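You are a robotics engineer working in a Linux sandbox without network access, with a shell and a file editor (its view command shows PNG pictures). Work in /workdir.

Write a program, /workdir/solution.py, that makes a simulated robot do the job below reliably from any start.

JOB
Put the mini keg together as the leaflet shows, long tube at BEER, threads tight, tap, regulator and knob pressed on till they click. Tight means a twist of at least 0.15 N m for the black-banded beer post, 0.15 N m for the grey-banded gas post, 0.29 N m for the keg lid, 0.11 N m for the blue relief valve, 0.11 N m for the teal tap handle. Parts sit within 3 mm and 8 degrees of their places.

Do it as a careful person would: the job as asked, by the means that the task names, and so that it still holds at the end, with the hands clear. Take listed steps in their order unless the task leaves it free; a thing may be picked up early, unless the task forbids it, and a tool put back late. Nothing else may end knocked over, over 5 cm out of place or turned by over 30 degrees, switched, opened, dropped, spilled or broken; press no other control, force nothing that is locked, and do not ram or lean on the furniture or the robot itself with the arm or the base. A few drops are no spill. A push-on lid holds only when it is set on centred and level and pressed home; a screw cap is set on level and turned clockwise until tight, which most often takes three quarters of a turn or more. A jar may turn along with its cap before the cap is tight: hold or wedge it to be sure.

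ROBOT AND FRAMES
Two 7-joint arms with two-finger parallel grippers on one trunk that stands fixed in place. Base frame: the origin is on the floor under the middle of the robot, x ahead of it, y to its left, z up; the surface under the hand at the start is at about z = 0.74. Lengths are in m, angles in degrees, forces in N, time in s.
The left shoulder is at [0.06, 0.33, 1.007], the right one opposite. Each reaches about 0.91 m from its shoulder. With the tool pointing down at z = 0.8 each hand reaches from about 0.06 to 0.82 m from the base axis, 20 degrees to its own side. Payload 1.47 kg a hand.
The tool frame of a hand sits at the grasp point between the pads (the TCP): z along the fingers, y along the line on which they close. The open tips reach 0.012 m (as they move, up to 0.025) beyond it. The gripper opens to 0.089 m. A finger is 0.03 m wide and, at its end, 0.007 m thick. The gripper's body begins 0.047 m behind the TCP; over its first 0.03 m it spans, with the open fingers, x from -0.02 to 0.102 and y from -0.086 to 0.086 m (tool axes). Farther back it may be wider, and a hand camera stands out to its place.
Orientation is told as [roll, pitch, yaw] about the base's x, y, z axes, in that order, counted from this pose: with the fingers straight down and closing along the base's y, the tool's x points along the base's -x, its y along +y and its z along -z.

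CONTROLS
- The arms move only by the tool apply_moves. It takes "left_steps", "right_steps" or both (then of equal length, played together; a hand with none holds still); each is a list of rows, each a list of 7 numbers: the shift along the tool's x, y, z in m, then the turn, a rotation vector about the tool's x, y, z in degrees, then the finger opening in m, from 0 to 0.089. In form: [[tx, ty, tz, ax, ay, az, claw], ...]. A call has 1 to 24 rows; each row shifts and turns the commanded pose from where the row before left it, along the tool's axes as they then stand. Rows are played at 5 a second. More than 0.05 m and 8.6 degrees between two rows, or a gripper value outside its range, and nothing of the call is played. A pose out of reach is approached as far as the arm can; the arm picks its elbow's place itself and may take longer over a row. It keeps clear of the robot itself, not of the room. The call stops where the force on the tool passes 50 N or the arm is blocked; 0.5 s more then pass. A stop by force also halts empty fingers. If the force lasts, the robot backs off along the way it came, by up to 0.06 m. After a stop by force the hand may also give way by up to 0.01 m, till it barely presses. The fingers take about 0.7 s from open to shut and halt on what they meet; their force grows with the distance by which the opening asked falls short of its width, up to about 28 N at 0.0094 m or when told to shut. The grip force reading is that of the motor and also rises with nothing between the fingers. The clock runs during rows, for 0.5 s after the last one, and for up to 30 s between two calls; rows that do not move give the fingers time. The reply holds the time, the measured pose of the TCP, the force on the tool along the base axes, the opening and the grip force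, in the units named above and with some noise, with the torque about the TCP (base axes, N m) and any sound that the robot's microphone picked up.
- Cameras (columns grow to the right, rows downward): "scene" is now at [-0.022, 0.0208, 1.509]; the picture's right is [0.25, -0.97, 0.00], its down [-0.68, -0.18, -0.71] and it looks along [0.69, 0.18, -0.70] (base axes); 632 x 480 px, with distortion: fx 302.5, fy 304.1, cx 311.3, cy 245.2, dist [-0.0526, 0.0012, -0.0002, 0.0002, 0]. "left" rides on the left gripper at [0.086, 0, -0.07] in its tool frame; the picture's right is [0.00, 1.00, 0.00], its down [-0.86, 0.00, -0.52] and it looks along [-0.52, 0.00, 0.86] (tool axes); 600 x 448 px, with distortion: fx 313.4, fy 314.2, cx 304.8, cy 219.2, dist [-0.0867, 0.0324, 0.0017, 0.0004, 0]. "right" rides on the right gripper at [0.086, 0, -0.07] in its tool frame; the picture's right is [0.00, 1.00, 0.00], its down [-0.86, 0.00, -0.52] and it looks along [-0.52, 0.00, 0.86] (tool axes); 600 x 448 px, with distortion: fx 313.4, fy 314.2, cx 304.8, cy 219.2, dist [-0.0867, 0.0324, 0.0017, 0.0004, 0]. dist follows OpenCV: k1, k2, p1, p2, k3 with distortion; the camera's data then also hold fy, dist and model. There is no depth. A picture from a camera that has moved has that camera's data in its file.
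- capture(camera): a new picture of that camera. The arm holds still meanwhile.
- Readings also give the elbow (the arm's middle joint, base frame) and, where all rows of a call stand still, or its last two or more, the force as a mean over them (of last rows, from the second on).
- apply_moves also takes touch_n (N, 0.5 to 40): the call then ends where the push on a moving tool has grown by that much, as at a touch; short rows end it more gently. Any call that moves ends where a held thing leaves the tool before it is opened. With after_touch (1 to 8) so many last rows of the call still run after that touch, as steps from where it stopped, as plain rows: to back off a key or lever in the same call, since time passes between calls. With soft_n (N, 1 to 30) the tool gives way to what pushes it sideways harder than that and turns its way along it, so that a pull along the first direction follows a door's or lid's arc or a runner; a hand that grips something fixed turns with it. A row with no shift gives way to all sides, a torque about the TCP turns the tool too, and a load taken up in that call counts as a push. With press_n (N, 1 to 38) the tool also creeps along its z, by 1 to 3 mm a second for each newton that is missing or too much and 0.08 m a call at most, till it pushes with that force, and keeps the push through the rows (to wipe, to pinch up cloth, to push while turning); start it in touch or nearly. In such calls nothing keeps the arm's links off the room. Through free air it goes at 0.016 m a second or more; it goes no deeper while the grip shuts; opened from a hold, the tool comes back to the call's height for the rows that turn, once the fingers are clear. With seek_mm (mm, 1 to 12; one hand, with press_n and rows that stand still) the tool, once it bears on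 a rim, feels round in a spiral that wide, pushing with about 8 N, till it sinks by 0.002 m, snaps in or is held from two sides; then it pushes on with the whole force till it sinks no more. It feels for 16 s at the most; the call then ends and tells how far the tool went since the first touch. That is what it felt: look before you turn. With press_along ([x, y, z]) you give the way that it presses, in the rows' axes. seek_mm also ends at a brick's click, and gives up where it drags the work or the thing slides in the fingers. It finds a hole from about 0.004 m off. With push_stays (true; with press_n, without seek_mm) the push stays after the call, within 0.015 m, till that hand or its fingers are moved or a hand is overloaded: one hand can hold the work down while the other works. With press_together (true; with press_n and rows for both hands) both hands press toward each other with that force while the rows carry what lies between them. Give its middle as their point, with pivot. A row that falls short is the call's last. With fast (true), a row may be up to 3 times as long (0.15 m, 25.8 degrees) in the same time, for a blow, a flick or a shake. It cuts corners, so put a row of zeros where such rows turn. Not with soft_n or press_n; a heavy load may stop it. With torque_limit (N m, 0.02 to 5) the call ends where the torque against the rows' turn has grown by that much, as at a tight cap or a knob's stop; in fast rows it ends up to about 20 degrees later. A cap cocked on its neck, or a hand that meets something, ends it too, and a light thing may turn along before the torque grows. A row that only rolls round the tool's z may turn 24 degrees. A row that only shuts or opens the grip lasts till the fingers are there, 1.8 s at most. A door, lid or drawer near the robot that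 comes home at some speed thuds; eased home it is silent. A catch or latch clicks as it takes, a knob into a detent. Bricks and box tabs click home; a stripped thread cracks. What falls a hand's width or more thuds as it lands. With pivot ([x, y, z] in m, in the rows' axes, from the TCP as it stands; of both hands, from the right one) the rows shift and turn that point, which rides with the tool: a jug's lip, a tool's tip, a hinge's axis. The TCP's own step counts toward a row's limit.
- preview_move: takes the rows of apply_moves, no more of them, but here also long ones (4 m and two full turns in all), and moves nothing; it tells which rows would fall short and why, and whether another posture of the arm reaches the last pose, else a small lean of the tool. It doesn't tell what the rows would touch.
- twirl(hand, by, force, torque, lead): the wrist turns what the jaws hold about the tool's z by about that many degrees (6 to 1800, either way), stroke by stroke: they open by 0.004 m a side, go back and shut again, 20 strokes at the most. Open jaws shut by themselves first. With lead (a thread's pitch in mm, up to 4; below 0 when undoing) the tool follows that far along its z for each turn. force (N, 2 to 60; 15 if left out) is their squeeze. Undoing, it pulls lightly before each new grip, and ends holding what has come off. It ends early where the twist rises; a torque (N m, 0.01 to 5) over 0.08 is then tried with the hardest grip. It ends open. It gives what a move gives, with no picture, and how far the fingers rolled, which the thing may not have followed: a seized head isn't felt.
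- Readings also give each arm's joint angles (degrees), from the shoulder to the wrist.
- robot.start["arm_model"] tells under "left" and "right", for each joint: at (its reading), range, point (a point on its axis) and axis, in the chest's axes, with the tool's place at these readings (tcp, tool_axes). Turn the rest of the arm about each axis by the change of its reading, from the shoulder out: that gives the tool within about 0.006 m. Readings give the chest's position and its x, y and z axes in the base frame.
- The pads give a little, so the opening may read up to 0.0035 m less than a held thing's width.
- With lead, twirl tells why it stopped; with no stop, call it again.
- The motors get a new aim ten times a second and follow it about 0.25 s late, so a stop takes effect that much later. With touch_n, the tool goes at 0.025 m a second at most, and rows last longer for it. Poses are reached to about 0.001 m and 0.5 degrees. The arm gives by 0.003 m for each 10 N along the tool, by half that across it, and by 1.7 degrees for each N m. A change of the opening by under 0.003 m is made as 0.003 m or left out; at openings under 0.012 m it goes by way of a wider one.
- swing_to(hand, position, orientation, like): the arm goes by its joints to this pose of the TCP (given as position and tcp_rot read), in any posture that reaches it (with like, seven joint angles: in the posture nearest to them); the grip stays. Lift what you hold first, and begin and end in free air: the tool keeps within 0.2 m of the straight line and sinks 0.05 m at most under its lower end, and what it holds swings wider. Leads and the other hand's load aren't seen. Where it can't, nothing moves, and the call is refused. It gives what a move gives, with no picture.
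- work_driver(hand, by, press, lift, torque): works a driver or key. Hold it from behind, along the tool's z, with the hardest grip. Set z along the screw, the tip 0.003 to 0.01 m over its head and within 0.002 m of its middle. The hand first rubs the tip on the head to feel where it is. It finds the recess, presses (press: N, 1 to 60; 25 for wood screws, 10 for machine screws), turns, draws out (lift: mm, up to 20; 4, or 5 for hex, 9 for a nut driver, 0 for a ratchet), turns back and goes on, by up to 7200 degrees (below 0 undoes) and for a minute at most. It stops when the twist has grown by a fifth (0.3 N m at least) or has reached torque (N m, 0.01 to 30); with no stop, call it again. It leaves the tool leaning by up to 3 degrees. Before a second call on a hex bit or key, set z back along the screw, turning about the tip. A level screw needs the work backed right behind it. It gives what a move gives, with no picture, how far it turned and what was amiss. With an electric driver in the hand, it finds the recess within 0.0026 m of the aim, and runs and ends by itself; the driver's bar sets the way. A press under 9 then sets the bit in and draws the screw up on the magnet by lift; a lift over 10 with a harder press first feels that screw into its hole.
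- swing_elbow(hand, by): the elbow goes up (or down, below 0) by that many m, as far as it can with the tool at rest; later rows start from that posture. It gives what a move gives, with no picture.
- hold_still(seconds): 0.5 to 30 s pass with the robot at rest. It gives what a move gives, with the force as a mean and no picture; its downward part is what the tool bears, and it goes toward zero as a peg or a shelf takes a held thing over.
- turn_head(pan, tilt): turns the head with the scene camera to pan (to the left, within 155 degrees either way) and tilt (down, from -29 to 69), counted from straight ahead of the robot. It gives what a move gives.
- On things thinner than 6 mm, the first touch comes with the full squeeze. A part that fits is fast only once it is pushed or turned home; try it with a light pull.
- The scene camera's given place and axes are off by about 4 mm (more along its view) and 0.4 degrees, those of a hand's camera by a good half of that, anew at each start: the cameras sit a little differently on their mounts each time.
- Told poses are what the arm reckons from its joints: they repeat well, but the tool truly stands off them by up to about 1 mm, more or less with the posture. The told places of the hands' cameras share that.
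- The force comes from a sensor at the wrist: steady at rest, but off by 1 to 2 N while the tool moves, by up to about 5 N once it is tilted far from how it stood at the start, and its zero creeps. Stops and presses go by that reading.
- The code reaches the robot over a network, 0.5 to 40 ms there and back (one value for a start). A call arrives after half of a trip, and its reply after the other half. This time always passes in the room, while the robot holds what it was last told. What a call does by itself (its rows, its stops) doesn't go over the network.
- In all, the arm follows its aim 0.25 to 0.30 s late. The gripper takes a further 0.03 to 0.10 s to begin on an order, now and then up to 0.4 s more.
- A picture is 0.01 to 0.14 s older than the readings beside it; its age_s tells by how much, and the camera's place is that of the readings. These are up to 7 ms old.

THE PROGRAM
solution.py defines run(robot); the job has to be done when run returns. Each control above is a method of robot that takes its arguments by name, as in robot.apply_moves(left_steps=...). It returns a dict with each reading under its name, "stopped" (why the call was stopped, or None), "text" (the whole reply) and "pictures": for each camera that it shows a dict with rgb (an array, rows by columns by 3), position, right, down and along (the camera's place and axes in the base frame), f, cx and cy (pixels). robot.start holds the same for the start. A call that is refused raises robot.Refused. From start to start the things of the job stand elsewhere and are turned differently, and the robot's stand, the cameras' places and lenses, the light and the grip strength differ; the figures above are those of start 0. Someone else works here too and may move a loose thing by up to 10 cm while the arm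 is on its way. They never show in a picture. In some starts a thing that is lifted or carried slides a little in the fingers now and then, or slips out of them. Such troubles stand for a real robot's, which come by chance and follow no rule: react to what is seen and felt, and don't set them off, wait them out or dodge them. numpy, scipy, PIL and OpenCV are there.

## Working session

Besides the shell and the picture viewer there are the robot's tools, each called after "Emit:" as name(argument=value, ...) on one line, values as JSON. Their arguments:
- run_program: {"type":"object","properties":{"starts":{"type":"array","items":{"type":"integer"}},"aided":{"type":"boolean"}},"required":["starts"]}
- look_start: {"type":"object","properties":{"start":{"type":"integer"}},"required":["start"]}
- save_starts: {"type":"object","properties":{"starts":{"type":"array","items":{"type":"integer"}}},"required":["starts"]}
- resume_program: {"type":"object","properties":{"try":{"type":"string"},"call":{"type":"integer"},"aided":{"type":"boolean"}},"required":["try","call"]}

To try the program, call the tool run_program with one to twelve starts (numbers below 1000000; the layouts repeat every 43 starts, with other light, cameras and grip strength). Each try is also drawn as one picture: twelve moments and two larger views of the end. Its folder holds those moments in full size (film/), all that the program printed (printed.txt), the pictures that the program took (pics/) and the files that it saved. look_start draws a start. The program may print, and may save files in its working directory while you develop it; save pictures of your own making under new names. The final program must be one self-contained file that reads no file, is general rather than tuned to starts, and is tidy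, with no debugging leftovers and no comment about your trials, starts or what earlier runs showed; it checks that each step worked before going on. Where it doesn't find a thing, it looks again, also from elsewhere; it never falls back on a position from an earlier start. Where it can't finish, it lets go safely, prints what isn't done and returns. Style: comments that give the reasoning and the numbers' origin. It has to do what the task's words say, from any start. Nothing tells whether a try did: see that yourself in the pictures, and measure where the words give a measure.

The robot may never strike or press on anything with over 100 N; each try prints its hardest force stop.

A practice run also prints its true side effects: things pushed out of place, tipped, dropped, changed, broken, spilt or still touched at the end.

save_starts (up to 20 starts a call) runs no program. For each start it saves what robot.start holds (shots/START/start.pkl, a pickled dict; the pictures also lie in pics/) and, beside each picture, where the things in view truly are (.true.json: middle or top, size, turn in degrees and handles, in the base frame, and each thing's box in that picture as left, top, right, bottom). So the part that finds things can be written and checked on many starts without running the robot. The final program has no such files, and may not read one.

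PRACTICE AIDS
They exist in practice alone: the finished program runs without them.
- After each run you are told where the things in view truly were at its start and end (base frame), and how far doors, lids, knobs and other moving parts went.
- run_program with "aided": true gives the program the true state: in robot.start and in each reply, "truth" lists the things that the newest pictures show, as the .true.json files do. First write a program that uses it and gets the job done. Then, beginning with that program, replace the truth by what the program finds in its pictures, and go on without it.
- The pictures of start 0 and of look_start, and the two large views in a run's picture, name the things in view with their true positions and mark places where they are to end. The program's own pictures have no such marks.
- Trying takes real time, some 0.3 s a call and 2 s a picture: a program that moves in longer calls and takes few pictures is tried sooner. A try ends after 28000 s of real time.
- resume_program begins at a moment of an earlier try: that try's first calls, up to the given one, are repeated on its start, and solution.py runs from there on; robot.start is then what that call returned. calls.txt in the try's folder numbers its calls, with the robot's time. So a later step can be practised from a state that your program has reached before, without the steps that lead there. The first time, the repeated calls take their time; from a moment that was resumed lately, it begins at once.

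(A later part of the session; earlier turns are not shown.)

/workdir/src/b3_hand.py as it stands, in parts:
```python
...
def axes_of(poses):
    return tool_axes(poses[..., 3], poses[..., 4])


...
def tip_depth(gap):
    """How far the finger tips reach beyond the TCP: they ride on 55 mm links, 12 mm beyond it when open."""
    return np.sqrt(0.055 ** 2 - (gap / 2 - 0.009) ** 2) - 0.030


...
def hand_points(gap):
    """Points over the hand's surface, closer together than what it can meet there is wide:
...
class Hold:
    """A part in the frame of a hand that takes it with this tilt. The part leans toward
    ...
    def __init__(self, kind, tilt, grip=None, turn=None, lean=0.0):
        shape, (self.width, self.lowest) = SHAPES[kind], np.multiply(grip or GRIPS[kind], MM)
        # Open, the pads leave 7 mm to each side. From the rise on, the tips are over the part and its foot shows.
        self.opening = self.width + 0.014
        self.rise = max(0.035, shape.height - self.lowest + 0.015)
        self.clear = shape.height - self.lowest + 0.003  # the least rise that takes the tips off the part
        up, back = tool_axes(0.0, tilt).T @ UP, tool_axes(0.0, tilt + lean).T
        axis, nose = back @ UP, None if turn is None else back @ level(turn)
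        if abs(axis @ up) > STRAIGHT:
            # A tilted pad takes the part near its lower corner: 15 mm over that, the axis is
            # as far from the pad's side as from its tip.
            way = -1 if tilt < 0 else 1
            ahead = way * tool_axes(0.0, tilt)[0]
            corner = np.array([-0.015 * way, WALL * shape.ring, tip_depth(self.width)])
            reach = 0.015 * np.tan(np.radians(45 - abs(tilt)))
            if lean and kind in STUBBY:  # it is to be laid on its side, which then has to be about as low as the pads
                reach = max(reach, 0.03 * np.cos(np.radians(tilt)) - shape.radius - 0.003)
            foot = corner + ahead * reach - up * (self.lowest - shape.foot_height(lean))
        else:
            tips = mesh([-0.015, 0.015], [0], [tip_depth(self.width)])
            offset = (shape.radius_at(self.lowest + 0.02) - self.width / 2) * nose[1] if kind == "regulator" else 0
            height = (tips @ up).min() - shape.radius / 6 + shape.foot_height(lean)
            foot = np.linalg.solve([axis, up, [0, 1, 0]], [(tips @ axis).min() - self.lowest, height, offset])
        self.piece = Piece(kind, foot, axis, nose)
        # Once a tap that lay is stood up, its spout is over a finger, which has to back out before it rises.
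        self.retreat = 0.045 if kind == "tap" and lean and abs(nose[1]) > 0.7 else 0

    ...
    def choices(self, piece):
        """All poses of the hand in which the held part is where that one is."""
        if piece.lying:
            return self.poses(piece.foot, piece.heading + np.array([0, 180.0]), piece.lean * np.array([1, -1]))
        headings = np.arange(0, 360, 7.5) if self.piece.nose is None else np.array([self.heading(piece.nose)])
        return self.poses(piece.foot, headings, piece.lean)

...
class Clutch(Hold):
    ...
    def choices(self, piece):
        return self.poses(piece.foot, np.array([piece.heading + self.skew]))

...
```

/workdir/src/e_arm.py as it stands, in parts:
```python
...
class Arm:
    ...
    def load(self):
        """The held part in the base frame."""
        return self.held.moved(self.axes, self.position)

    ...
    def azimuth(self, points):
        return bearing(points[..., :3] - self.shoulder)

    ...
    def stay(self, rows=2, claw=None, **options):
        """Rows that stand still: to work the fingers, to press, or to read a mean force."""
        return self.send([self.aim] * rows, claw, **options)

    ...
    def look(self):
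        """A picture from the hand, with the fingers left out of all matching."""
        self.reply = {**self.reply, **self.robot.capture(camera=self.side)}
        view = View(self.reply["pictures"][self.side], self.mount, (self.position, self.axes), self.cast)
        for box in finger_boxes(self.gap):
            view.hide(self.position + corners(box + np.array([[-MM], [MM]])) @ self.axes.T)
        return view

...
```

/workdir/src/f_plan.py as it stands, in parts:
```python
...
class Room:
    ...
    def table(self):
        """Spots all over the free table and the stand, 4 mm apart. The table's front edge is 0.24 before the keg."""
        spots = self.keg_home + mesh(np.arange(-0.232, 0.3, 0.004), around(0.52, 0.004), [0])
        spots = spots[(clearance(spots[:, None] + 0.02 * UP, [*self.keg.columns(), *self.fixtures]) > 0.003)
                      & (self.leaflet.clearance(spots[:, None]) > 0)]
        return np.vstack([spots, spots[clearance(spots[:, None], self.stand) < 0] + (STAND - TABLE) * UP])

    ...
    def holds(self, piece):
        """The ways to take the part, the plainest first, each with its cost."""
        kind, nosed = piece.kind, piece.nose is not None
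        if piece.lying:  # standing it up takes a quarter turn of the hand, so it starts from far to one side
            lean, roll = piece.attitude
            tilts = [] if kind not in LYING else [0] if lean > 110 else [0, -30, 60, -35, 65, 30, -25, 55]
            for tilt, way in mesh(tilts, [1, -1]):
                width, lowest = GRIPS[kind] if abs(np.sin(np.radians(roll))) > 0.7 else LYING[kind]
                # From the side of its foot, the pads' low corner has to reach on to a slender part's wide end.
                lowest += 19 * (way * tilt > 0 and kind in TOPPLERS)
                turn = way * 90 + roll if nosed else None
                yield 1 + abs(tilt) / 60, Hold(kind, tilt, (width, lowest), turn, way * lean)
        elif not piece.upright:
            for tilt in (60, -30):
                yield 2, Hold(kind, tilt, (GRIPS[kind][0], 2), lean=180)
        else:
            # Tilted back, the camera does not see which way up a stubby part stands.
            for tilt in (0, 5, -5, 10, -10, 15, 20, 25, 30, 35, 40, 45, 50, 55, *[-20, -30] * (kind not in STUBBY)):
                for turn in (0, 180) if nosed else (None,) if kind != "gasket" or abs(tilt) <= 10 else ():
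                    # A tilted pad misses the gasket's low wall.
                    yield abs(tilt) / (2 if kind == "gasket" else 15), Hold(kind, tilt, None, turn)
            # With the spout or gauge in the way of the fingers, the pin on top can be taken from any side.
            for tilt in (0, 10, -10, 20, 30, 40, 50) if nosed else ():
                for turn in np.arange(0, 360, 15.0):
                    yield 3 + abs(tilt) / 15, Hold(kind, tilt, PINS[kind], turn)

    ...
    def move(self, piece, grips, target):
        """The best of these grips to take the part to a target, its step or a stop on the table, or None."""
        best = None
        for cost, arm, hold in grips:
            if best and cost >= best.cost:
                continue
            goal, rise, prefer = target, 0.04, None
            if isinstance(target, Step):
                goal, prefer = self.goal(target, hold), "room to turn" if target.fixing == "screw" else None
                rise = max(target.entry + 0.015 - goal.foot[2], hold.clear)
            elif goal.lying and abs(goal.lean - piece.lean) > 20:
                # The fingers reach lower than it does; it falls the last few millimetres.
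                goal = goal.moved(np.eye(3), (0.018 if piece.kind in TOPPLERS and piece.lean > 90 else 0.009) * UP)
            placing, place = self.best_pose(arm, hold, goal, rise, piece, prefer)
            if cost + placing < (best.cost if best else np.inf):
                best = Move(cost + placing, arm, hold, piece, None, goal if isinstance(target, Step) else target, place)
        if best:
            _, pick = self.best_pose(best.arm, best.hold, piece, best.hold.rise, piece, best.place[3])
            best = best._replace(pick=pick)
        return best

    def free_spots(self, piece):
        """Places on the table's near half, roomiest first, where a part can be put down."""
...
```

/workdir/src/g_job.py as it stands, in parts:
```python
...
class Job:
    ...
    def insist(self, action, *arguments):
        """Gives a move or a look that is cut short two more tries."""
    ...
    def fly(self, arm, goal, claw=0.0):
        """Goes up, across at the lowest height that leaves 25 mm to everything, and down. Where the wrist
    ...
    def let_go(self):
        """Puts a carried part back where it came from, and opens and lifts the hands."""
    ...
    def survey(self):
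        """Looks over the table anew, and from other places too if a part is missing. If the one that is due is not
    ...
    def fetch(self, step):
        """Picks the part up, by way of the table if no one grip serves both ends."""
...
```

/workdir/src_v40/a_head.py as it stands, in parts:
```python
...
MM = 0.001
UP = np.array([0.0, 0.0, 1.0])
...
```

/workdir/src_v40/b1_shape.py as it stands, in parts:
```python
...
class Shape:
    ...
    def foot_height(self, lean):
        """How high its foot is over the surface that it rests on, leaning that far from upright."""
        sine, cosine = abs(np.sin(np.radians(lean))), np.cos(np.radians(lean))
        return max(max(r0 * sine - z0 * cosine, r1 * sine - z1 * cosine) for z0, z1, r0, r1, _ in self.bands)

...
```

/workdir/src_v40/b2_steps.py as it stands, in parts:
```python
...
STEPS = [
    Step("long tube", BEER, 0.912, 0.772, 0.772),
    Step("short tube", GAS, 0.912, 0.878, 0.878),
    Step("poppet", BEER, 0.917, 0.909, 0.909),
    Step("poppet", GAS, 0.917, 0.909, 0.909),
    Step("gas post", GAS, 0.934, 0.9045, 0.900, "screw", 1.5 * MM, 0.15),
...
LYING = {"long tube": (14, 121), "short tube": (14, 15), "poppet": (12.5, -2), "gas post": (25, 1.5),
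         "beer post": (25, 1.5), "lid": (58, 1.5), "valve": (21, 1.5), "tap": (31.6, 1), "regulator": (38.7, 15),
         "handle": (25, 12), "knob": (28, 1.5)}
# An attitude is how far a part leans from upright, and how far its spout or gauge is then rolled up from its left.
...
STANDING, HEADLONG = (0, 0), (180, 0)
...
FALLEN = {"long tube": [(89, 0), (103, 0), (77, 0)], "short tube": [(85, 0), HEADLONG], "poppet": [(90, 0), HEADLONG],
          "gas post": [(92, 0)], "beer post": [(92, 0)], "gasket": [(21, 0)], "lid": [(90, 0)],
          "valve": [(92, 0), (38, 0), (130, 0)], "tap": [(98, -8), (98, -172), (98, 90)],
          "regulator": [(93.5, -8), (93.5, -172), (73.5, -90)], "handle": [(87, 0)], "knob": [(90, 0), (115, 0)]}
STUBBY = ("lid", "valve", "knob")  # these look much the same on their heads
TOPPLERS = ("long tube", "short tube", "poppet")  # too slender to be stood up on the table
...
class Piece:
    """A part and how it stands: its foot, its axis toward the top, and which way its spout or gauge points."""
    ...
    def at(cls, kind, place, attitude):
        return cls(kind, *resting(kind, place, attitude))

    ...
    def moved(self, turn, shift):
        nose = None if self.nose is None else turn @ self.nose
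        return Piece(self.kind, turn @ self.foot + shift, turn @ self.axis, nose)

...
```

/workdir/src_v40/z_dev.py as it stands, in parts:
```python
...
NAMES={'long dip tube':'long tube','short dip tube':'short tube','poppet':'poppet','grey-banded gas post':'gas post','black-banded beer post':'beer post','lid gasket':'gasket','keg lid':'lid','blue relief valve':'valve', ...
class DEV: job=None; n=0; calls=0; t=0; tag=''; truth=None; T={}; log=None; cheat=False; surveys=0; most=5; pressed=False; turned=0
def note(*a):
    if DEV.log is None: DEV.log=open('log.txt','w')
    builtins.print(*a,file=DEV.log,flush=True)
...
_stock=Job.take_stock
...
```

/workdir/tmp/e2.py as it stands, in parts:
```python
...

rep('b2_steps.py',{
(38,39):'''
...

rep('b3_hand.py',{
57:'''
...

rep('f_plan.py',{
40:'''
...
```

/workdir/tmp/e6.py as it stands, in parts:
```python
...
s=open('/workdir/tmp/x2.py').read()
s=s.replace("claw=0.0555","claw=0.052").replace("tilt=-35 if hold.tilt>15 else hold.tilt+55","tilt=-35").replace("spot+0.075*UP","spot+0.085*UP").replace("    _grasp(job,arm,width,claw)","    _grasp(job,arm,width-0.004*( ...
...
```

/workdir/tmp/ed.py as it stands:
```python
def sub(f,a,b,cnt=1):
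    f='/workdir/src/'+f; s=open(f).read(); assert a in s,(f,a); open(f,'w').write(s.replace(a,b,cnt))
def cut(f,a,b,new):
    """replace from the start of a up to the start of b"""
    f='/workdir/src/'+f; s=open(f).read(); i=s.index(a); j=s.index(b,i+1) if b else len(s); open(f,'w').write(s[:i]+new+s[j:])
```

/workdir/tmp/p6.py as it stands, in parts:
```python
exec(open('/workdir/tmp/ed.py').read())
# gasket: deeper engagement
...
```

```bash
cd /workdir && cat > tmp/e1.py <<'EOF'
exec(open('/workdir/tmp/ed.py').read())
sub('b3_hand.py','''            height = (tips @ up).min() - shape.radius / 6 + shape.foot_height(lean)
''','''            # The pad's slanting edge only just gets past a stubby part's middle, so there it goes down to the table.
            height = (tips @ up).min() - (0.8 * MM if kind in STUBBY else shape.radius / 6) + shape.foot_height(lean)
''')
sub('b2_steps.py','"valve": (21, 1.5), "tap": (31.6, 1)','"valve": (21, 0), "tap": (31.6, 1)')
sub('b2_steps.py','"knob": (28, 1.5)}','"knob": (28, -3)}')
cut('f_plan.py','            elif goal.lying and abs(goal.lean','            placing, place','''            elif abs(goal.lean - piece.lean) > 20:  # the fingers may reach lower than it does; then it falls that bit
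                fall = 0.018 if piece.kind in TOPPLERS and piece.lean > 90 else 0.009 if goal.lying else 0.004
                goal = goal.moved(np.eye(3), fall * UP)
''')
EOF
python3 tmp/e1.py; cat > tmp/x3.py <<'EOF'

# ---- stubby bench
DEV.rng=np.random.default_rng()
def print(*a): note('!!',*a); DEV.said.append(' '.join(map(str,a)))
DEV.said=[]
def bench(job):
    job.insist(job.first_look); t0=time.time(); DEV.most=99; room=job.room; kinds=list(KINDS)
    def take_stock(job,views):
        others=[p for p in room.loose if p.kind!=job.steps[0].kind]; _stock(job,views); room.loose+=others
    Job.take_stock=take_stock; Job.missing=lambda j:[s.kind for s in j.steps if not any(p.kind==s.kind for p in room.loose)]
    state='start'
    while time.time()-t0<LIMIT and kinds:
        kind=kinds[0]; step=[s for s in STEPS if s.kind==kind][0]; job.steps=[step]; DEV.said=[]; n0=DEV.calls; move=None
        for n in range(4):
            try:
                move=job.fetch(step); break
            except Mishap as m:
                print(m); job.let_go(); job.survey()
        if move:
            move.arm.look(); t=[t['tilt'] for t in DEV.truth if NAMES.get(t['name'])==kind]
        builtins.print(kind,state,'#%d'%n0,'OK %s'%t if move else 'FAILED','; '.join(s[:40] for s in DEV.said if 'CONFIRM' not in s))
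        DEV.k=getattr(DEV,'k',0)+1
        if not move: kinds.pop(0); state='start'; continue
        if DEV.k%7==0 and len(kinds)>1:
            job.let_go(); kinds.append(kinds.pop(0)); state='start'; continue
        arm=move.arm
        try:
            spots=[s for s in room.free_spots(move.piece._replace() if 0 else move.piece) if s[1]*arm.sign>-0.08]; s=spots[DEV.rng.integers(len(spots))]
            pose=np.array([*s[:2]+[0.01,0],DEV.rng.uniform(0.86,0.93),arm.azimuth(s),DEV.rng.uniform(20,60)])
            job.fly(arm,pose); arm.held=None; arm.stay(3,claw=arm.gap+0.01)
        except Mishap as m: print(m); job.let_go()
        job.survey(); state='?'
        for f in sorted(__import__('glob').glob('p*.pkl'))[-8:]:
            for t in pickle.load(open(f,'rb'))['truth']:
                if NAMES.get(t['name'])==kind: state='%d at %s'%(t['tilt'],(t['centre']-room.keg_home).round(2)[:2])
    raise RuntimeError('dev stop')
Job.run=bench
KINDS=('valve','knob'); LIMIT=1100
EOF
sh tmp/build.sh dev False tmp/x3.py; (for r in "0 60" "60 120" "120 180" "180 240"; do OMP_NUM_THREADS=1 timeout 500 python3 tmp/t66.py $r > tmp/o_${r% *}.txt 2>&1 & done; wait); cat tmp/o_{0,60,120,180}.txt | grep -c ^OK; cat tmp/o_{0,60,120,180}.txt | grep -v ^OK | cut -c1-150
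```

```text
2430 solution.py
194
FAIL 1 st 15 gasket keg [0.55 0.05] at [-0.174 -0.037] r 0.178 h -129 lean 21 r-15/29.6C270* l0/29.0C270* l0/29.0C270* l0/29.4C90* l0/29.0C90* l0/29.0
FAIL 6 st 14 gasket keg [0.55 0.  ] at [-0.163  0.059] r 0.174 h -134 lean 21 r-15/29.9C270* r45/34.4C105* l-15/30.3C270* l0/29.0C270* l0/29.0C270* r0
FAIL 16 st 17 lid keg [0.55 0.1 ] at [ 0.198 -0.008] r 0.198 h -15 lean 90  11s
FAIL 26 st 27 gasket keg [0.55 0.  ] at [-0.089  0.13 ] r 0.157 h -163 lean 21 l-15/30.4C270* l-15/29.6C270* l-15/29.5C270* l-15/29.5C270* l-15/29.5C2
FAIL 38 st 7 gasket keg [0.55 0.  ] at [-0.206  0.172] r 0.268 h 14 lean 21 r15/30.0C90* r0/29.3C90* r0/29.2C90* r0/29.2C90* r0/29.4C90* r0/29.2C90* r
FAIL 47 st 3 tap keg [0.55 0.05] at [0.146 0.028] r 0.149 h 72 lean 98  17s
FAIL 68 st 15 gasket keg [0.55 0.05] at [-0.172 -0.068] r 0.185 h 59 lean 21 l0/29.0C270* l0/29.0C270* l0/29.0C270* l0/29.0C270* l0/29.0C270* l0/29.0C
FAIL 73 st 26 gasket keg [0.65 0.  ] at [-0.104  0.187] r 0.213 h 64 lean 21 l0/29.5C285* l0/29.0C270* l0/29.0C270* l0/29.0C270* l0/29.0C270* l0/29.0C
FAIL 99 st 30 gasket keg [0.55 0.1 ] at [0.165 0.154] r 0.225 h -155 lean 21 l-15/31.8C270* l0/29.1C270* l0/29.0C270* l0/29.0C270* l0/29.0C270* l0/29.
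FAIL 121 st 8 valve keg [0.6 0. ] at [-0.2  -0.02] r 0.201 h 139 lean 130 l0/29.0C180* l0/29.0C180* l0/29.0C180* l0/29.0C180* l0/29.0C90* l0/29.0C90* 
FAIL 131 st 14 valve keg [0.55 0.  ] at [-0.13  -0.167] r 0.212 h 47 lean 130 r-15/30.4C255* l0/29.0C90* l0/29.0C90* l0/29.0C90* l0/29.0C180* l0/29.0C
FAIL 151 st 23 gasket keg [0.55 0.  ] at [-0.141  0.186] r 0.234 h 172 lean 21 l0/29.1C90* l0/29.0C90* l0/29.0C90* l0/29.0C90* l0/29.0C90* l0/29.0C90*
FAIL 165 st 18 gasket keg [ 0.55 -0.05] at [-0.14  -0.022] r 0.142 h 46 lean 21 r-15/30.2C90* l0/29.6C270* l0/29.0C270* l0/29.0C270* l0/29.0C270* l0/2
FAIL 169 st 28 gasket keg [ 0.55 -0.1 ] at [-0.076  0.133] r 0.153 h -32 lean 21 r0/29.3C90* r0/29.0C90* r0/29.0C90* r0/29.0C90* r0/29.0C90* r0/29.0C9
FAIL 177 st 22 gasket keg [0.55 0.05] at [-0.163  0.134] r 0.211 h 61 lean 21 r15/30.4C90* l0/30.3C285* l0/29.0C270* l0/29.0C270* l0/29.0C270* l0/29.0
FAIL 187 st 18 poppet keg [ 0.55 -0.05] at [0.028 0.221] r 0.223 h -114 lean 90  33s
FAIL 189 st 12 gasket keg [0.55 0.  ] at [-0.135  0.141] r 0.195 h 10 lean 21 l0/29.4C270* r0/29.1C90* l0/29.1C270* l0/29.0C270* r0/29.2C90* l0/29.4C2
FAIL 193 st 20 gasket keg [0.55 0.  ] at [0.173 0.383] r 0.420 h -163 lean 21 l0/29.3C90* l0/29.1C270* r0/29.2C90* r0/29.0C90* r0/29.0C90* r0/29.0C90*
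FAIL 204 st 23 gasket keg [0.55 0.  ] at [-0.114  0.26 ] r 0.284 h 73 lean 21 l0/29.4C270* l0/29.0C270* l0/29.0C270* l0/29.0C270* l0/29.0C270* l0/29.0
FAIL 219 st 4 valve keg [0.55 0.  ] at [-0.08  -0.104] r 0.131 h -56 lean 130 r45/35.4C105* l-15/29.6C0* l-15/29.6C0* l-15/29.5C270* l-15/29.5C270* l-
FAIL 227 st 13 gasket keg [0.6  0.05] at [-0.151 -0.037] r 0.155 h 125 lean 21 l-15/30.0C90* l0/29.1C90* l0/29.0C90* l0/29.0C90* l0/29.0C90* l0/29.0C9
FAIL 235 st 21 gasket keg [0.55 0.1 ] at [-0.054  0.332] r 0.336 h -170 lean 21 l0/31.1C270* l0/29.0C270* l0/29.0C270* l0/29.0C270* l0/29.0C270* l0/29
FAIL 237 st 25 gasket keg [0.55 0.  ] at [-0.072  0.168] r 0.183 h 30 lean 21 l0/29.6C90* l0/29.1C270* l0/29.0C270* l0/29.0C270* r0/29.1C90* r0/29.0C9
```

```bash
cd /workdir && python3 - <<'EOF'
exec(open('/workdir/tmp/dev.py').read())
for kind,l in (('valve',130),('knob',115),('valve',38),('valve',92),('knob',90)):
    for tilt in (0,-30,60) if l<110 else (0,15,-15,30):
      for way in (1,-1):
        w,lo=LYING[kind]; h=Hold(kind,tilt,(w,lo),None,way*l); q=Piece.at(kind,np.array([0,0,0,0.]),(l,0))
        P=h.choices(q); P=P[(P[:,4]>-36)&(P[:,4]<66)&(abs(P[:,4]-tilt)<1)]
        g=Piece.at(kind,np.array([0,0,0,0.]),FALLEN[kind][0] if l>110 else STANDING); G=h.choices(g); G=G[(G[:,4]>-36)&(G[:,4]<66)]
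        low=lambda p,gap:(p[:3]+hand_points(gap)@axes_of(p).T)[:,2].min()*1000
        if len(P) and len(G):
            c=h.piece.middle
            print(kind,l,tilt,way,'pick low %.1f'%low(P[0],round(h.width,3)),'goal tilt %.0f low %.1f/%.1f'%(G[0,4],low(G[0],round(h.width,3)),low(G[0],round(h.opening,3))),'middle x %.1f, from tip %.1f'%(c[0]*1000,(tip_depth(h.width)-c[2])*1000))
EOF
```

```text
valve 130 0 1 pick low 0.8 goal tilt 38 low -13.4/-12.9 middle x 8.8, from tip 12.1
valve 130 15 1 pick low 0.8 goal tilt 53 low -13.4/-13.1 middle x 11.2, from tip 5.5
valve 130 15 -1 pick low 0.8 goal tilt -23 low -3.3/-2.7 middle x -0.6, from tip 8.7
valve 130 -15 1 pick low 0.8 goal tilt 23 low -3.3/-2.7 middle x 0.6, from tip 8.7
valve 130 30 -1 pick low 0.8 goal tilt -8 low 6.1/6.8 middle x 3.8, from tip 3.1
knob 115 0 1 pick low 0.8 goal tilt 25 low -6.0/-5.0 middle x 3.0, from tip 13.7
knob 115 0 -1 pick low 0.8 goal tilt -25 low -6.0/-5.0 middle x -3.0, from tip 13.7
knob 115 15 1 pick low 0.8 goal tilt 40 low -6.0/-5.2 middle x 5.9, from tip 8.6
knob 115 15 -1 pick low 0.8 goal tilt -10 low 2.6/3.6 middle x 2.7, from tip 9.4
knob 115 -15 1 pick low 0.8 goal tilt 10 low 2.6/3.6 middle x -2.7, from tip 9.4
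knob 115 30 1 pick low 0.8 goal tilt 55 low -6.0/-5.4 middle x 7.4, from tip 2.9
knob 115 30 -1 pick low 0.8 goal tilt 5 low 7.9/9.0 middle x 4.8, from tip 4.4
valve 38 0 1 pick low 0.8 goal tilt 38 low 0.0/0.5 middle x -10.3, from tip 9.6
valve 38 -30 1 pick low 0.8 goal tilt 8 low 0.0/0.6 middle x 8.4, from tip 7.3
valve 38 60 -1 pick low 0.8 goal tilt 22 low 0.0/0.6 middle x -9.0, from tip 8.9
valve 92 -30 1 pick low 0.8 goal tilt 62 low 0.0/0.3 middle x -3.5, from tip 0.8
valve 92 60 -1 pick low 0.8 goal tilt -32 low 0.0/0.5 middle x -3.9, from tip 0.6
knob 90 -30 1 pick low 0.8 goal tilt 60 low -3.0/-2.5 middle x -5.0, from tip 3.7
knob 90 60 -1 pick low 0.8 goal tilt -30 low -3.0/-2.0 middle x -1.3, from tip 2.7
```

```bash
cd /workdir && cat > tmp/e1.py <<'EOF'
exec(open('/workdir/tmp/ed.py').read())
sub('f_plan.py','else [0] if lean > 110 else','else [15, -15] if lean > 110 else')
EOF
python3 tmp/e1.py; python3 tmp/t66.py l 121 131 219 | cut -c1-150;  sh tmp/build.sh dev False tmp/x3.py
```

```text
OK   121 st 8 valve keg [0.6 0. ] at [-0.2  -0.02] r 0.201 h 139 lean 130 r115/7.6* l62/7.1* l0/1.4 2s
OK   131 st 14 valve keg [0.55 0.  ] at [-0.13  -0.167] r 0.212 h 47 lean 130 l-115/9.4* r57/8.8* l-10/2.5 2s
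OK   219 st 4 valve keg [0.55 0.  ] at [-0.08  -0.104] r 0.131 h -56 lean 130 r45/35.4C105* l115/8.1* l62/9.2* r0/1.7 4s
2430 solution.py
```

Emit:
run_program(starts=[97,98,100,103], aided=true)

```text
start 97: the program ran to its end; ended at 997 s after 639 calls; force stops 0; side effects: mk valve on the floor; picture: runs/043_start97/film.png
truly, at the start (base frame, m): long dip tube middle [0.733, 0.426, 0.82], turned -92.0 degrees; poppet middle [0.73, 0.33, 0.772], turned -92.0 degrees; short dip tube middle [0.691, 0.23, 0.759], turned -124.0 degrees; poppet middle [0.728, 0.282, 0.772], turned -92.0 degrees; lid gasket middle [0.473, 0.409, 0.743], turned -120.0 degrees; black-banded beer post middle [0.582, 0.335, 0.76], turned -144.0 degrees; black beer tap middle [0.722, -0.079, 0.772], turned 71.0 degrees; grey-banded gas post middle [0.548, 0.255, 0.76], turned -123.0 degrees; grey gas regulator middle [0.791, -0.17, 0.772], turned 1.0 degrees; keg lid middle [0.872, -0.21, 0.749], turned -14.0 degrees; blue relief valve middle [0.445, 0.046, 0.75], turned 141.0 degrees; teal tap handle middle [0.472, -0.132, 0.767], turned -146.0 degrees; yellow pressure knob middle [0.473, -0.255, 0.747], turned 136.0 degrees; valve rest middle [0.62, -0.17, 0.745], turned -90.0 degrees; mini keg middle [0.65, 0.1, 0.843], turned -90.0 degrees; worn washer middle [0.51, -0.4, 0.744], turned -90.0 degrees
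truly, at the end (base frame, m): long dip tube middle [0.733, 0.426, 0.82], turned -92.0 degrees; poppet middle [0.73, 0.33, 0.772], turned -92.0 degrees; short dip tube middle [0.691, 0.23, 0.759], turned -124.0 degrees; poppet middle [0.728, 0.282, 0.772], turned -92.0 degrees; lid gasket middle [0.473, 0.409, 0.743], turned -120.0 degrees; black-banded beer post middle [0.582, 0.335, 0.76], turned -144.0 degrees; black beer tap middle [0.722, -0.079, 0.772], turned 71.0 degrees; grey-banded gas post middle [0.548, 0.255, 0.76], turned -123.0 degrees; grey gas regulator middle [0.791, -0.17, 0.772], turned 1.0 degrees; keg lid middle [0.872, -0.21, 0.749], turned -14.0 degrees; blue relief valve middle [0.199, 0.271, 0.011], turned -100.0 degrees; teal tap handle middle [0.472, -0.132, 0.767], turned -146.0 degrees; yellow pressure knob middle [0.571, 0.105, 0.747], turned -44.0 degrees; mini keg middle [0.688, 0.1, 0.843], turned -90.0 degrees; tube stand middle [0.731, 0.354, 0.754], turned -92.0 degrees; leaflet middle [0.953, 0.122, 0.973], turned -82.0 degrees
valve start #34 OK [0] 
valve 37 at [ 0.06 -0.22] #59 OK [1] 
valve 180 at [-0.12  0.05] #126 OK [1] 
valve 90 at [-0.17  0.1 ] #185 OK [0] 
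valve 37 at [-0.09 -0.07] #258 OK [1] no plan valve [-0.08  -0.078  0.742]
valve 90 at [-0.45  0.17] #333 FAILED it was not found; it was not found; it was not found; it was not found
knob start #499 OK [0] 
knob 0 at [-0.06 -0.16] #527 OK [0] 
knob 180 at [-0.08  0.  ] #555 FAILED no plan knob [-0.12   0.003  0.74 ]; no hand gets at it; no plan knob [-0.118  0.011  0.758]; no hand gets at it; no plan knob [-0.118  0.002  0.754]; no hand gets at it; no plan knob [-0.115  0.004  0.755]; no hand gets at it
dev stop
real 1285 cpu 126

start 98: the program ran to its end; ended at 983 s after 685 calls; force stops 0; side effects: mk valve on the floor; picture: runs/043_start98/film.png
truly, at the start (base frame, m): long dip tube middle [0.561, 0.327, 0.82], turned -57.0 degrees; poppet middle [0.612, 0.246, 0.772], turned -57.0 degrees; short dip tube middle [0.692, 0.088, 0.759], turned -67.0 degrees; poppet middle [0.638, 0.206, 0.772], turned -57.0 degrees; lid gasket middle [0.381, 0.193, 0.743], turned 115.0 degrees; black-banded beer post middle [0.371, 0.01, 0.76], turned 3.0 degrees; black beer tap middle [0.723, -0.23, 0.772], turned 117.0 degrees; grey-banded gas post middle [0.411, 0.066, 0.76], turned 129.0 degrees; grey gas regulator middle [0.704, -0.343, 0.772], turned 65.0 degrees; keg lid middle [0.38, -0.106, 0.749], turned -93.0 degrees; blue relief valve middle [0.591, -0.216, 0.75], turned -135.0 degrees; teal tap handle middle [0.464, -0.255, 0.767], turned 51.0 degrees; yellow pressure knob middle [0.512, -0.189, 0.747], turned -176.0 degrees; mini keg middle [0.55, 0.0, 0.843], turned -90.0 degrees; valve rest middle [0.52, -0.27, 0.745], turned -90.0 degrees; tube stand middle [0.599, 0.267, 0.754], turned -57.0 degrees
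truly, at the end (base frame, m): long dip tube middle [0.561, 0.327, 0.82], turned -57.0 degrees; poppet middle [0.612, 0.246, 0.772], turned -57.0 degrees; short dip tube middle [0.692, 0.088, 0.759], turned -67.0 degrees; poppet middle [0.638, 0.206, 0.772], turned -57.0 degrees; lid gasket middle [0.381, 0.193, 0.743], turned 115.0 degrees; black-banded beer post middle [0.371, 0.011, 0.76], turned 1.0 degrees; black beer tap middle [0.723, -0.23, 0.772], turned 117.0 degrees; grey-banded gas post middle [0.411, 0.066, 0.76], turned 129.0 degrees; grey gas regulator middle [0.704, -0.343, 0.772], turned 65.0 degrees; keg lid middle [0.38, -0.106, 0.749], turned -93.0 degrees; blue relief valve middle [-0.509, 1.116, 0.011], turned -85.0 degrees; teal tap handle middle [0.464, -0.255, 0.767], turned 51.0 degrees; mini keg middle [0.55, 0.0, 0.843], turned -90.0 degrees; blue hose plug middle [0.361, 0.599, 0.748], turned 0.0 degrees; blue hose plug middle [0.429, 0.599, 0.748], turned 0.0 degrees; blue gas hose middle [0.395, 0.509, 0.744]
valve start #36 OK [1] 
valve 180 at [-0.18 -0.23] #62 OK [1] 
valve 37 at [-0.22 -0.04] #118 OK [0] 
valve 37 at [0.06 0.15] #156 OK [1] 
valve 37 at [0.09 0.12] #222 OK [1] 
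valve 90 at [-1.06  1.12] #310 FAILED it was not found; it was not found; it was not found; it was not found
knob start #471 OK [0] 
knob 90 at [ 0.29 -0.03] #520 FAILED it was not found; it was not found; it was not found; it was not found
dev stop
real 1260 cpu 110

start 100: the program ran to its end; ended at 964 s after 605 calls; force stops 0; side effects: mk valve on the floor; picture: runs/043_start100/film.png
truly, at the start (base frame, m): long dip tube middle [0.588, 0.328, 0.82], turned -83.0 degrees; poppet middle [0.598, 0.232, 0.772], turned -83.0 degrees; short dip tube middle [0.692, 0.116, 0.759], turned -83.0 degrees; poppet middle [0.604, 0.184, 0.772], turned -83.0 degrees; lid gasket middle [0.341, 0.116, 0.743], turned -62.0 degrees; black-banded beer post middle [0.717, 0.289, 0.76], turned -95.0 degrees; black beer tap middle [0.637, -0.17, 0.772], turned 125.0 degrees; grey-banded gas post middle [0.479, 0.225, 0.76], turned -138.0 degrees; grey gas regulator middle [0.67, -0.253, 0.772], turned -4.0 degrees; keg lid middle [0.588, -0.286, 0.749], turned -3.0 degrees; blue relief valve middle [0.401, -0.086, 0.75], turned 3.0 degrees; teal tap handle middle [0.521, -0.216, 0.767], turned -141.0 degrees; yellow pressure knob middle [0.411, -0.217, 0.747], turned 26.0 degrees; mini keg middle [0.55, 0.0, 0.843], turned -90.0 degrees; tube stand middle [0.596, 0.256, 0.754], turned -83.0 degrees; valve rest middle [0.52, -0.27, 0.745], turned -90.0 degrees
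truly, at the end (base frame, m): long dip tube middle [0.588, 0.328, 0.82], turned -83.0 degrees; poppet middle [0.598, 0.232, 0.772], turned -83.0 degrees; short dip tube middle [0.692, 0.116, 0.759], turned -83.0 degrees; poppet middle [0.604, 0.184, 0.772], turned -83.0 degrees; lid gasket middle [0.341, 0.116, 0.743], turned -62.0 degrees; black-banded beer post middle [0.717, 0.289, 0.76], turned -95.0 degrees; black beer tap middle [0.637, -0.17, 0.772], turned 125.0 degrees; grey-banded gas post middle [0.479, 0.225, 0.76], turned -138.0 degrees; grey gas regulator middle [0.67, -0.253, 0.772], turned -4.0 degrees; keg lid middle [0.588, -0.286, 0.749], turned -3.0 degrees; blue relief valve middle [-0.089, 0.455, 0.01], turned -59.0 degrees; teal tap handle middle [0.521, -0.216, 0.767], turned -141.0 degrees; yellow pressure knob middle [0.403, -0.282, 0.747], turned -93.0 degrees; mini keg middle [0.55, 0.0, 0.843], turned -90.0 degrees; valve rest middle [0.52, -0.27, 0.745], turned -90.0 degrees; blue hose plug middle [0.361, 0.598, 0.748], turned 0.0 degrees
valve start #35 OK [1] 
valve 90 at [-0.16  0.18] #64 OK [2] the valve slipped out
valve 180 at [-0.23  0.22] #148 OK [1] 
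valve 37 at [-0.15  0.21] #201 OK [1] 
valve 180 at [-0.07 -0.11] #260 OK [1] the arm was stopped on its way
valve 180 at [-0.64  0.45] #379 FAILED it was not found; it was not found; it was not found; it was not found
knob start #547 OK [0] 
knob 0 at [-0.07  0.16] #577 OK [0] 
dev stop
real 1225 cpu 101

start 103: the program ran to its end; ended at 900 s after 610 calls; force stops 0; side effects: none; picture: runs/043_start103/film.png
truly, at the start (base frame, m): long dip tube middle [0.619, 0.391, 0.82], turned -110.0 degrees; poppet middle [0.585, 0.301, 0.772], turned -110.0 degrees; short dip tube middle [0.728, 0.313, 0.759], turned 26.0 degrees; poppet middle [0.568, 0.256, 0.772], turned -110.0 degrees; lid gasket middle [0.463, 0.287, 0.743], turned 52.0 degrees; black-banded beer post middle [0.352, 0.216, 0.76], turned -91.0 degrees; black beer tap middle [0.549, -0.059, 0.772], turned 164.0 degrees; grey-banded gas post middle [0.727, 0.168, 0.76], turned 55.0 degrees; grey gas regulator middle [0.633, -0.181, 0.772], turned -25.0 degrees; keg lid middle [0.715, 0.014, 0.749], turned -124.0 degrees; blue relief valve middle [0.445, -0.09, 0.75], turned -79.0 degrees; teal tap handle middle [0.386, -0.167, 0.767], turned 34.0 degrees; yellow pressure knob middle [0.467, -0.254, 0.747], turned 50.0 degrees; mini keg middle [0.55, 0.1, 0.843], turned -90.0 degrees; valve rest middle [0.52, -0.17, 0.745], turned -90.0 degrees; tube stand middle [0.593, 0.323, 0.754], turned -110.0 degrees
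truly, at the end (base frame, m): long dip tube middle [0.617, 0.395, 0.821], turned -111.0 degrees; poppet middle [0.585, 0.301, 0.772], turned -110.0 degrees; short dip tube middle [0.728, 0.313, 0.759], turned 26.0 degrees; poppet middle [0.568, 0.256, 0.772], turned -111.0 degrees; lid gasket middle [0.463, 0.287, 0.743], turned 52.0 degrees; black-banded beer post middle [0.352, 0.216, 0.76], turned -91.0 degrees; black beer tap middle [0.549, -0.059, 0.772], turned 164.0 degrees; grey-banded gas post middle [0.727, 0.168, 0.76], turned 55.0 degrees; grey gas regulator middle [0.633, -0.181, 0.772], turned -25.0 degrees; keg lid middle [0.715, 0.014, 0.749], turned -124.0 degrees; blue relief valve middle [0.102, -0.122, 0.056], turned -171.0 degrees; teal tap handle middle [0.386, -0.167, 0.767], turned 34.0 degrees; yellow pressure knob middle [0.572, 0.407, 0.747], turned 63.0 degrees; mini keg middle [0.55, 0.1, 0.843], turned -90.0 degrees; knurled bonnet middle [0.41, -0.5, 0.75], turned 90.0 degrees; tube stand middle [0.593, 0.323, 0.754], turned -111.0 degrees
valve start #38 OK [1] 
valve 37 at [-0.04  0.3 ] #66 OK [1] 
valve 180 at [-0.12 -0.07] #104 OK [1] 
valve 0 at [-0.07  0.3 ] #156 OK [1] 
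valve 90 at [-0.15 -0.13] #185 OK [0] 
valve 97 at [-0.45 -0.22] #248 FAILED it was not found; it was not found; it was not found; it was not found
knob start #421 OK [0] 
knob 0 at [-0.14 -0.13] #446 OK [0] 
knob 0 at [0.02 0.31] #473 FAILED the arm fell short; no plan knob [0.016 0.312 0.758]; no hand gets at it; no plan knob [0.022 0.313 0.758]; no hand gets at it; the arm fell short
dev stop
real 1316 cpu 108
```

```bash
cd /workdir && grep -B7 "stopped on its way" runs/043_start100/log.txt | cut -c1-250; echo; awk '/^#473 /{f=1} f' runs/043_start103/log.txt | grep -v -E "sweep|  keg|let_go|n[0-9]+  0" | cut -c1-250 | head -24;  grep -B5 "fell short" runs/043_start103/log.txt | cut -c1-250 | head -16; grep -c swing_to runs/043*/log.txt
```

```text
#266   pic 079 approach valve
      confirm lying [-0.2  1.6  0.5] heading -180 lean 180 -59.0 180
#267 t474.8 r descend n10 touch_=5.0 0.4772 -0.1172 0.7716 h-104.9 t-29.9 F0.1,-0.4,0.8  g34.8/0 q3=44 q7=73 
#268 t476.0 r grasp n1  0.4772 -0.1172 0.7718 h-104.9 t-29.9 F0.2,-0.3,1.3  g20.8/28 q3=44 q7=73 
#269 t476.9 r rise n2  0.4772 -0.1170 0.8062 h-105.0 t-29.8 F0.0,-0.2,0.2  g20.8/28 q3=43 q7=78 
#270 t482.6 r fly n24  0.4236 0.0946 0.9859 h4.2 t1.2 F-0.1,-0.2,0.3  g20.8/29 q3=64 q7=64 
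#271 t488.1 r fly n24  0.3790 0.2612 0.8690 h90.3 t58.5 F0.1,0.0,0.8  g20.4/28 q3=46 q7=13 row 24: the arm was blocked the right forearm leant on something, up to 27 N stops so far: 1
!! the arm was stopped on its way

== plan knob left cost 3.7 tilt 5 width 28 pick [  0.5701   0.4079   0.769  157.5      5.    ] place [  0.5497   0.1682   1.009  345.       5.    ]
#474 t710.0 r fly n14 fast=1.0 0.3396 -0.5802 1.0992 h-30.0 t0.1 F0.1,0.1,-0.2  g0.0/22 q3=-31 q7=0 
#475 t713.8 l fly n16 fast=1.0 0.5767 0.4067 0.8135 h157.6 t3.3 F0.2,-0.6,13.4  g42.0/0 q3=27 q7=162 
#476 t714.9 l swing_elbow n0 by=0.3 0.5765 0.4067 0.8134 h157.6 t3.2 F0.4,-0.7,13.5  g42.0/0 q3=12 q7=156 
#477 t716.1 l fly n3 touch_=10.0 0.5756 0.4084 0.8140 h157.6 t3.2 F-0.1,-0.3,1.1  g42.0/0 q3=12 q7=156 row 3: 
!! the arm fell short
#480 t721.8 l fly n15 fast=1.0 0.6256 0.2301 1.0230 h-0.1 t21.6 F-1.1,-0.3,-0.5  g0.0/22 q3=26 q7=16 
#482 t723.8 l fly n6 fast=1.0 0.6053 0.4412 1.0222 h0.0 t21.6 F-0.8,-0.6,-0.3  g0.0/22 q3=13 q7=-17 
#484 t725.4 l fly n5 fast=1.0 0.4650 0.4400 1.0222 h0.0 t21.9 F-0.9,-0.4,-0.4  g0.0/22 q3=7 q7=-27 
#486 t727.3 l fly n6 fast=1.0 0.4349 0.2002 1.0232 h0.0 t21.9 F-1.3,-0.3,-0.5  g0.0/22 q3=34 q7=5 
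#488 t730.1 l fly n11 fast=1.0 0.3401 0.5806 1.0992 h29.7 t-0.0 F-0.1,-0.4,-0.3  g0.0/22 q3=-3 q7=-11 
#489 t733.5 r fly n14 fast=1.0 0.6238 -0.0296 1.0214 h-0.1 t22.1 F0.1,-0.1,-0.2  g0.0/23 q3=10 q7=41 
#491 t735.4 r fly n6 fast=1.0 0.6051 -0.2398 1.0226 h0.1 t22.1 F0.0,-0.1,-0.2  g0.0/23 q3=3 q7=14 
#493 t737.0 r fly n5 fast=1.0 0.4644 -0.2393 1.0225 h0.1 t22.1 F0.2,-0.1,0.0  g0.0/22 q3=2 q7=18 
#495 t738.9 r fly n6 fast=1.0 0.4343 0.0006 1.0224 h0.1 t22.1 F0.2,-0.1,-0.2  g0.0/22 q3=30 q7=54 
!! no plan knob [0.016 0.312 0.758]
!! no hand gets at it
#499 t744.9 r fly n7 fast=1.0 0.6249 -0.0297 1.0218 h0.1 t22.1 F0.1,0.0,-0.2  g0.0/22 q3=23 q7=44 
#501 t746.8 r fly n6 fast=1.0 0.6046 -0.2397 1.0228 h0.1 t21.7 F0.2,-0.2,-0.1  g0.0/22 q3=16 q7=14 
#503 t748.2 r fly n4 fast=1.0 0.4646 -0.2404 1.0226 h-0.0 t22.0 F0.1,-0.1,-0.2  g0.0/23 q3=14 q7=11 
#505 t750.0 r fly n6 fast=1.0 0.4351 0.0003 1.0234 h-0.0 t22.0 F0.1,-0.2,-0.1  g0.0/22 q3=46 q7=51 
#507 t751.0 r swing_elbow n0 by=0.3 0.4351 0.0000 1.0234 h-0.0 t22.0 F0.1,-0.1,0.0  g0.0/23 q3=46 q7=51 
#508 t754.3 r fly n14 fast=1.0 0.3395 -0.5804 1.0991 h-30.2 t-0.2 F-0.2,0.2,-0.4  g0.0/23 q3=-19 q7=-5 
#509 t757.3 l fly n12 fast=1.0 0.6255 0.2304 1.0220 h0.0 t21.7 F-1.3,-0.6,-0.4  g0.0/23 q3=27 q7=16 
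== plan knob left cost 3.7 tilt 5 width 28 pick [  0.5701   0.4079   0.769  157.5      5.    ] place [  0.5497   0.1682   1.009  345.       5.    ]
#474 t710.0 r fly n14 fast=1.0 0.3396 -0.5802 1.0992 h-30.0 t0.1 F0.1,0.1,-0.2  g0.0/22 q3=-31 q7=0 
#475 t713.8 l fly n16 fast=1.0 0.5767 0.4067 0.8135 h157.6 t3.3 F0.2,-0.6,13.4  g42.0/0 q3=27 q7=162 
#476 t714.9 l swing_elbow n0 by=0.3 0.5765 0.4067 0.8134 h157.6 t3.2 F0.4,-0.7,13.5  g42.0/0 q3=12 q7=156 
#477 t716.1 l fly n3 touch_=10.0 0.5756 0.4084 0.8140 h157.6 t3.2 F-0.1,-0.3,1.1  g42.0/0 q3=12 q7=156 row 3: 
!! the arm fell short
--
#564 t840.5 l sort_joints n13  0.5551 0.4163 1.1693 h-28.1 t54.8 F-1.1,0.4,-0.1  g42.0/0 q3=-50 q7=-47 
#565 t842.8 l swing_to n0 positi=[0.34 0.58 1.17],orient=[   0.    0. -150.],like=[-42. -10.   0.  90.   0. 100.   0.] 0.3401 0.5806 1.1704 h30.2 t0.1 F-0.3,-0.2,0.0  g42.0/0 q3=-5 q7=-10 
#566 t846.7 l fly n17 fast=1.0 0.5757 0.4045 0.8136 h157.4 t3.3 F0.2,-0.7,12.3  g42.0/0 q3=16 q7=158 
#567 t847.5 l swing_elbow n0 by=0.3 0.5756 0.4045 0.8136 h157.4 t3.3 F0.2,-0.7,12.1  g42.0/0 q3=16 q7=158 
#568 t848.8 l fly n3 touch_=10.0 0.5775 0.4067 0.8139 h157.4 t3.2 F0.0,-0.3,0.8  g42.0/0 q3=16 q7=158 row 2: 
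!! the arm fell short
runs/043_start100/log.txt:9
runs/043_start103/log.txt:10
runs/043_start97/log.txt:5
runs/043_start98/log.txt:3
```

```bash
cd /workdir && ls runs/043_start100 | grep -v pkl; grep -A6 -E "^#271 " runs/043_start100/log.txt | cut -c1-200; grep -B3 -E "^#266 " runs/043_start100/log.txt | cut -c1-200; grep -E "^ *27[01]\b" runs/043_start100/calls.txt | cut -c1-300; grep -h -c "leant" runs/0[34]*/log.txt | paste -sd' '; grep -h "leant" runs/0[34]*/log.txt | cut -c1-190
```

```text
calls.txt
film
film.png
log.txt
pics
printed.txt
solution.py
#271 t488.1 r fly n24  0.3790 0.2612 0.8690 h90.3 t58.5 F0.1,0.0,0.8  g20.4/28 q3=46 q7=13 row 24: the arm was blocked the right forearm leant on something, up to 27 N stops so far: 1
!! the arm was stopped on its way
#272 t491.0 r sort_joints n11  0.3785 0.2616 1.1681 h90.3 t58.4 F0.2,-0.6,0.1  g20.4/28 q3=96 q7=-4  the right forearm leant on something, up to 5 N stops so far: 1
#273 t496.4 r fly n24  0.4661 -0.0743 1.1692 h-83.2 t-19.9 F-0.2,-0.2,0.4  g20.4/28 q3=55 q7=102  stops so far: 1
#274 t500.1 r fly n16  0.4763 -0.1174 0.8019 h-105.0 t-29.8 F0.2,-0.2,0.5  g20.4/28 q3=57 q7=87  stops so far: 1
#275 t502.1 r lower n7 touch_=6.0 0.4769 -0.1175 0.7776 h-105.1 t-29.8 F-0.1,0.0,0.5  g20.4/28 q3=54 q7=86  stops so far: 1
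#276 t503.5 r lower n10 touch_=2.5 0.4765 -0.1173 0.7731 h-105.0 t-29.8 F0.1,-0.2,0.9  g20.4/28 q3=54 q7=85 row 4:  stops so far: 1
#263 t465.6 r sort_joints n13  0.4753 -0.1144 1.1701 h60.0 t50.0 F0.1,-0.4,0.9  g34.8/0 q3=-34 q7=-42 
#264 t468.3 r swing_to n0 positi=[ 0.34 -0.58  1.17],orient=[  0.   0. 150.],like=[-42. -10.   0.  90.   0. 100.   0.] 0.3396 -0.5804 1.1702 h-30.0 t0.2 F0.0,-0.2,0.5  g34.8/0 q3=-5 q7=-10 
#265 t472.1 r fly n16 fast=1.0 0.4751 -0.1176 0.8073 h-104.8 t-30.2 F0.1,-0.1,0.6  g34.8/0 q3=45 q7=78 
#266   pic 079 approach valve
270 482.6 s apply_moves
271 488.1 s apply_moves
0 0 0 0 0 0 0 0 0 0 0 0 0 0 0 0 0 0 0 0 0 0 0 0 0 0 0 0 2 0 0 0 0 0 0 0 0 0 0 0 0 0 0 0 0 0 0 0 0 0 0 0 0 0 0 0 0 0 0 0 0 0 0 0 0 0 0 0 0 0 0 0 0 0 0 0 0 0 0 0 0 0 0 0 0 0 2 2 0 0 0 0 0 0 2 0 0 0
#305 t546.9 l swing_elbow n0 by=0.3 0.3748 -0.2915 0.8173 h-90.5 t62.8 F-0.5,-0.1,0.1  g34.3/0 q3=30 q7=10  the left forearm leant on something, up to 13 N
#306 t550.0 l untwist n12  0.3767 -0.2894 1.1721 h-90.1 t63.0 F-0.2,-0.4,0.0  g34.3/0 q3=94 q7=-1  the left forearm leant on something, up to 15 N
#407 t721.6 l fly n22  0.3801 -0.2892 0.8750 h-89.9 t57.1 F1.0,0.0,0.1  g20.9/25 q3=50 q7=-0 row 20: the arm was blocked (forearm on something outside) the left forearm leant on something, u
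#408 t724.2 l sort_joints n10  0.3785 -0.2893 1.1698 h-90.0 t56.9 F1.2,0.1,-0.1  g20.9/25 q3=89 q7=-9  the left forearm leant on something, up to 7 N stops so far: 1
#918 t1562.2 l descend n9 touch_=5.0 0.4917 -0.0973 0.7783 h22.4 t-29.3 F0.2,-0.4,0.1  g42.4/0 q3=41 q7=65  the left forearm leant on something, up to 19 N
#919 t1563.8 l grasp n1  0.4917 -0.0982 0.7788 h22.3 t-29.6 F0.3,-0.3,0.0  g0.0/21 q3=41 q7=65 row 1: the held thing left the tool the left forearm leant on something, up to 18 N
#271 t488.1 r fly n24  0.3790 0.2612 0.8690 h90.3 t58.5 F0.1,0.0,0.8  g20.4/28 q3=46 q7=13 row 24: the arm was blocked the right forearm leant on something, up to 27 N stops so far: 1
#272 t491.0 r sort_joints n11  0.3785 0.2616 1.1681 h90.3 t58.4 F0.2,-0.6,0.1  g20.4/28 q3=96 q7=-4  the right forearm leant on something, up to 5 N stops so far: 1
```

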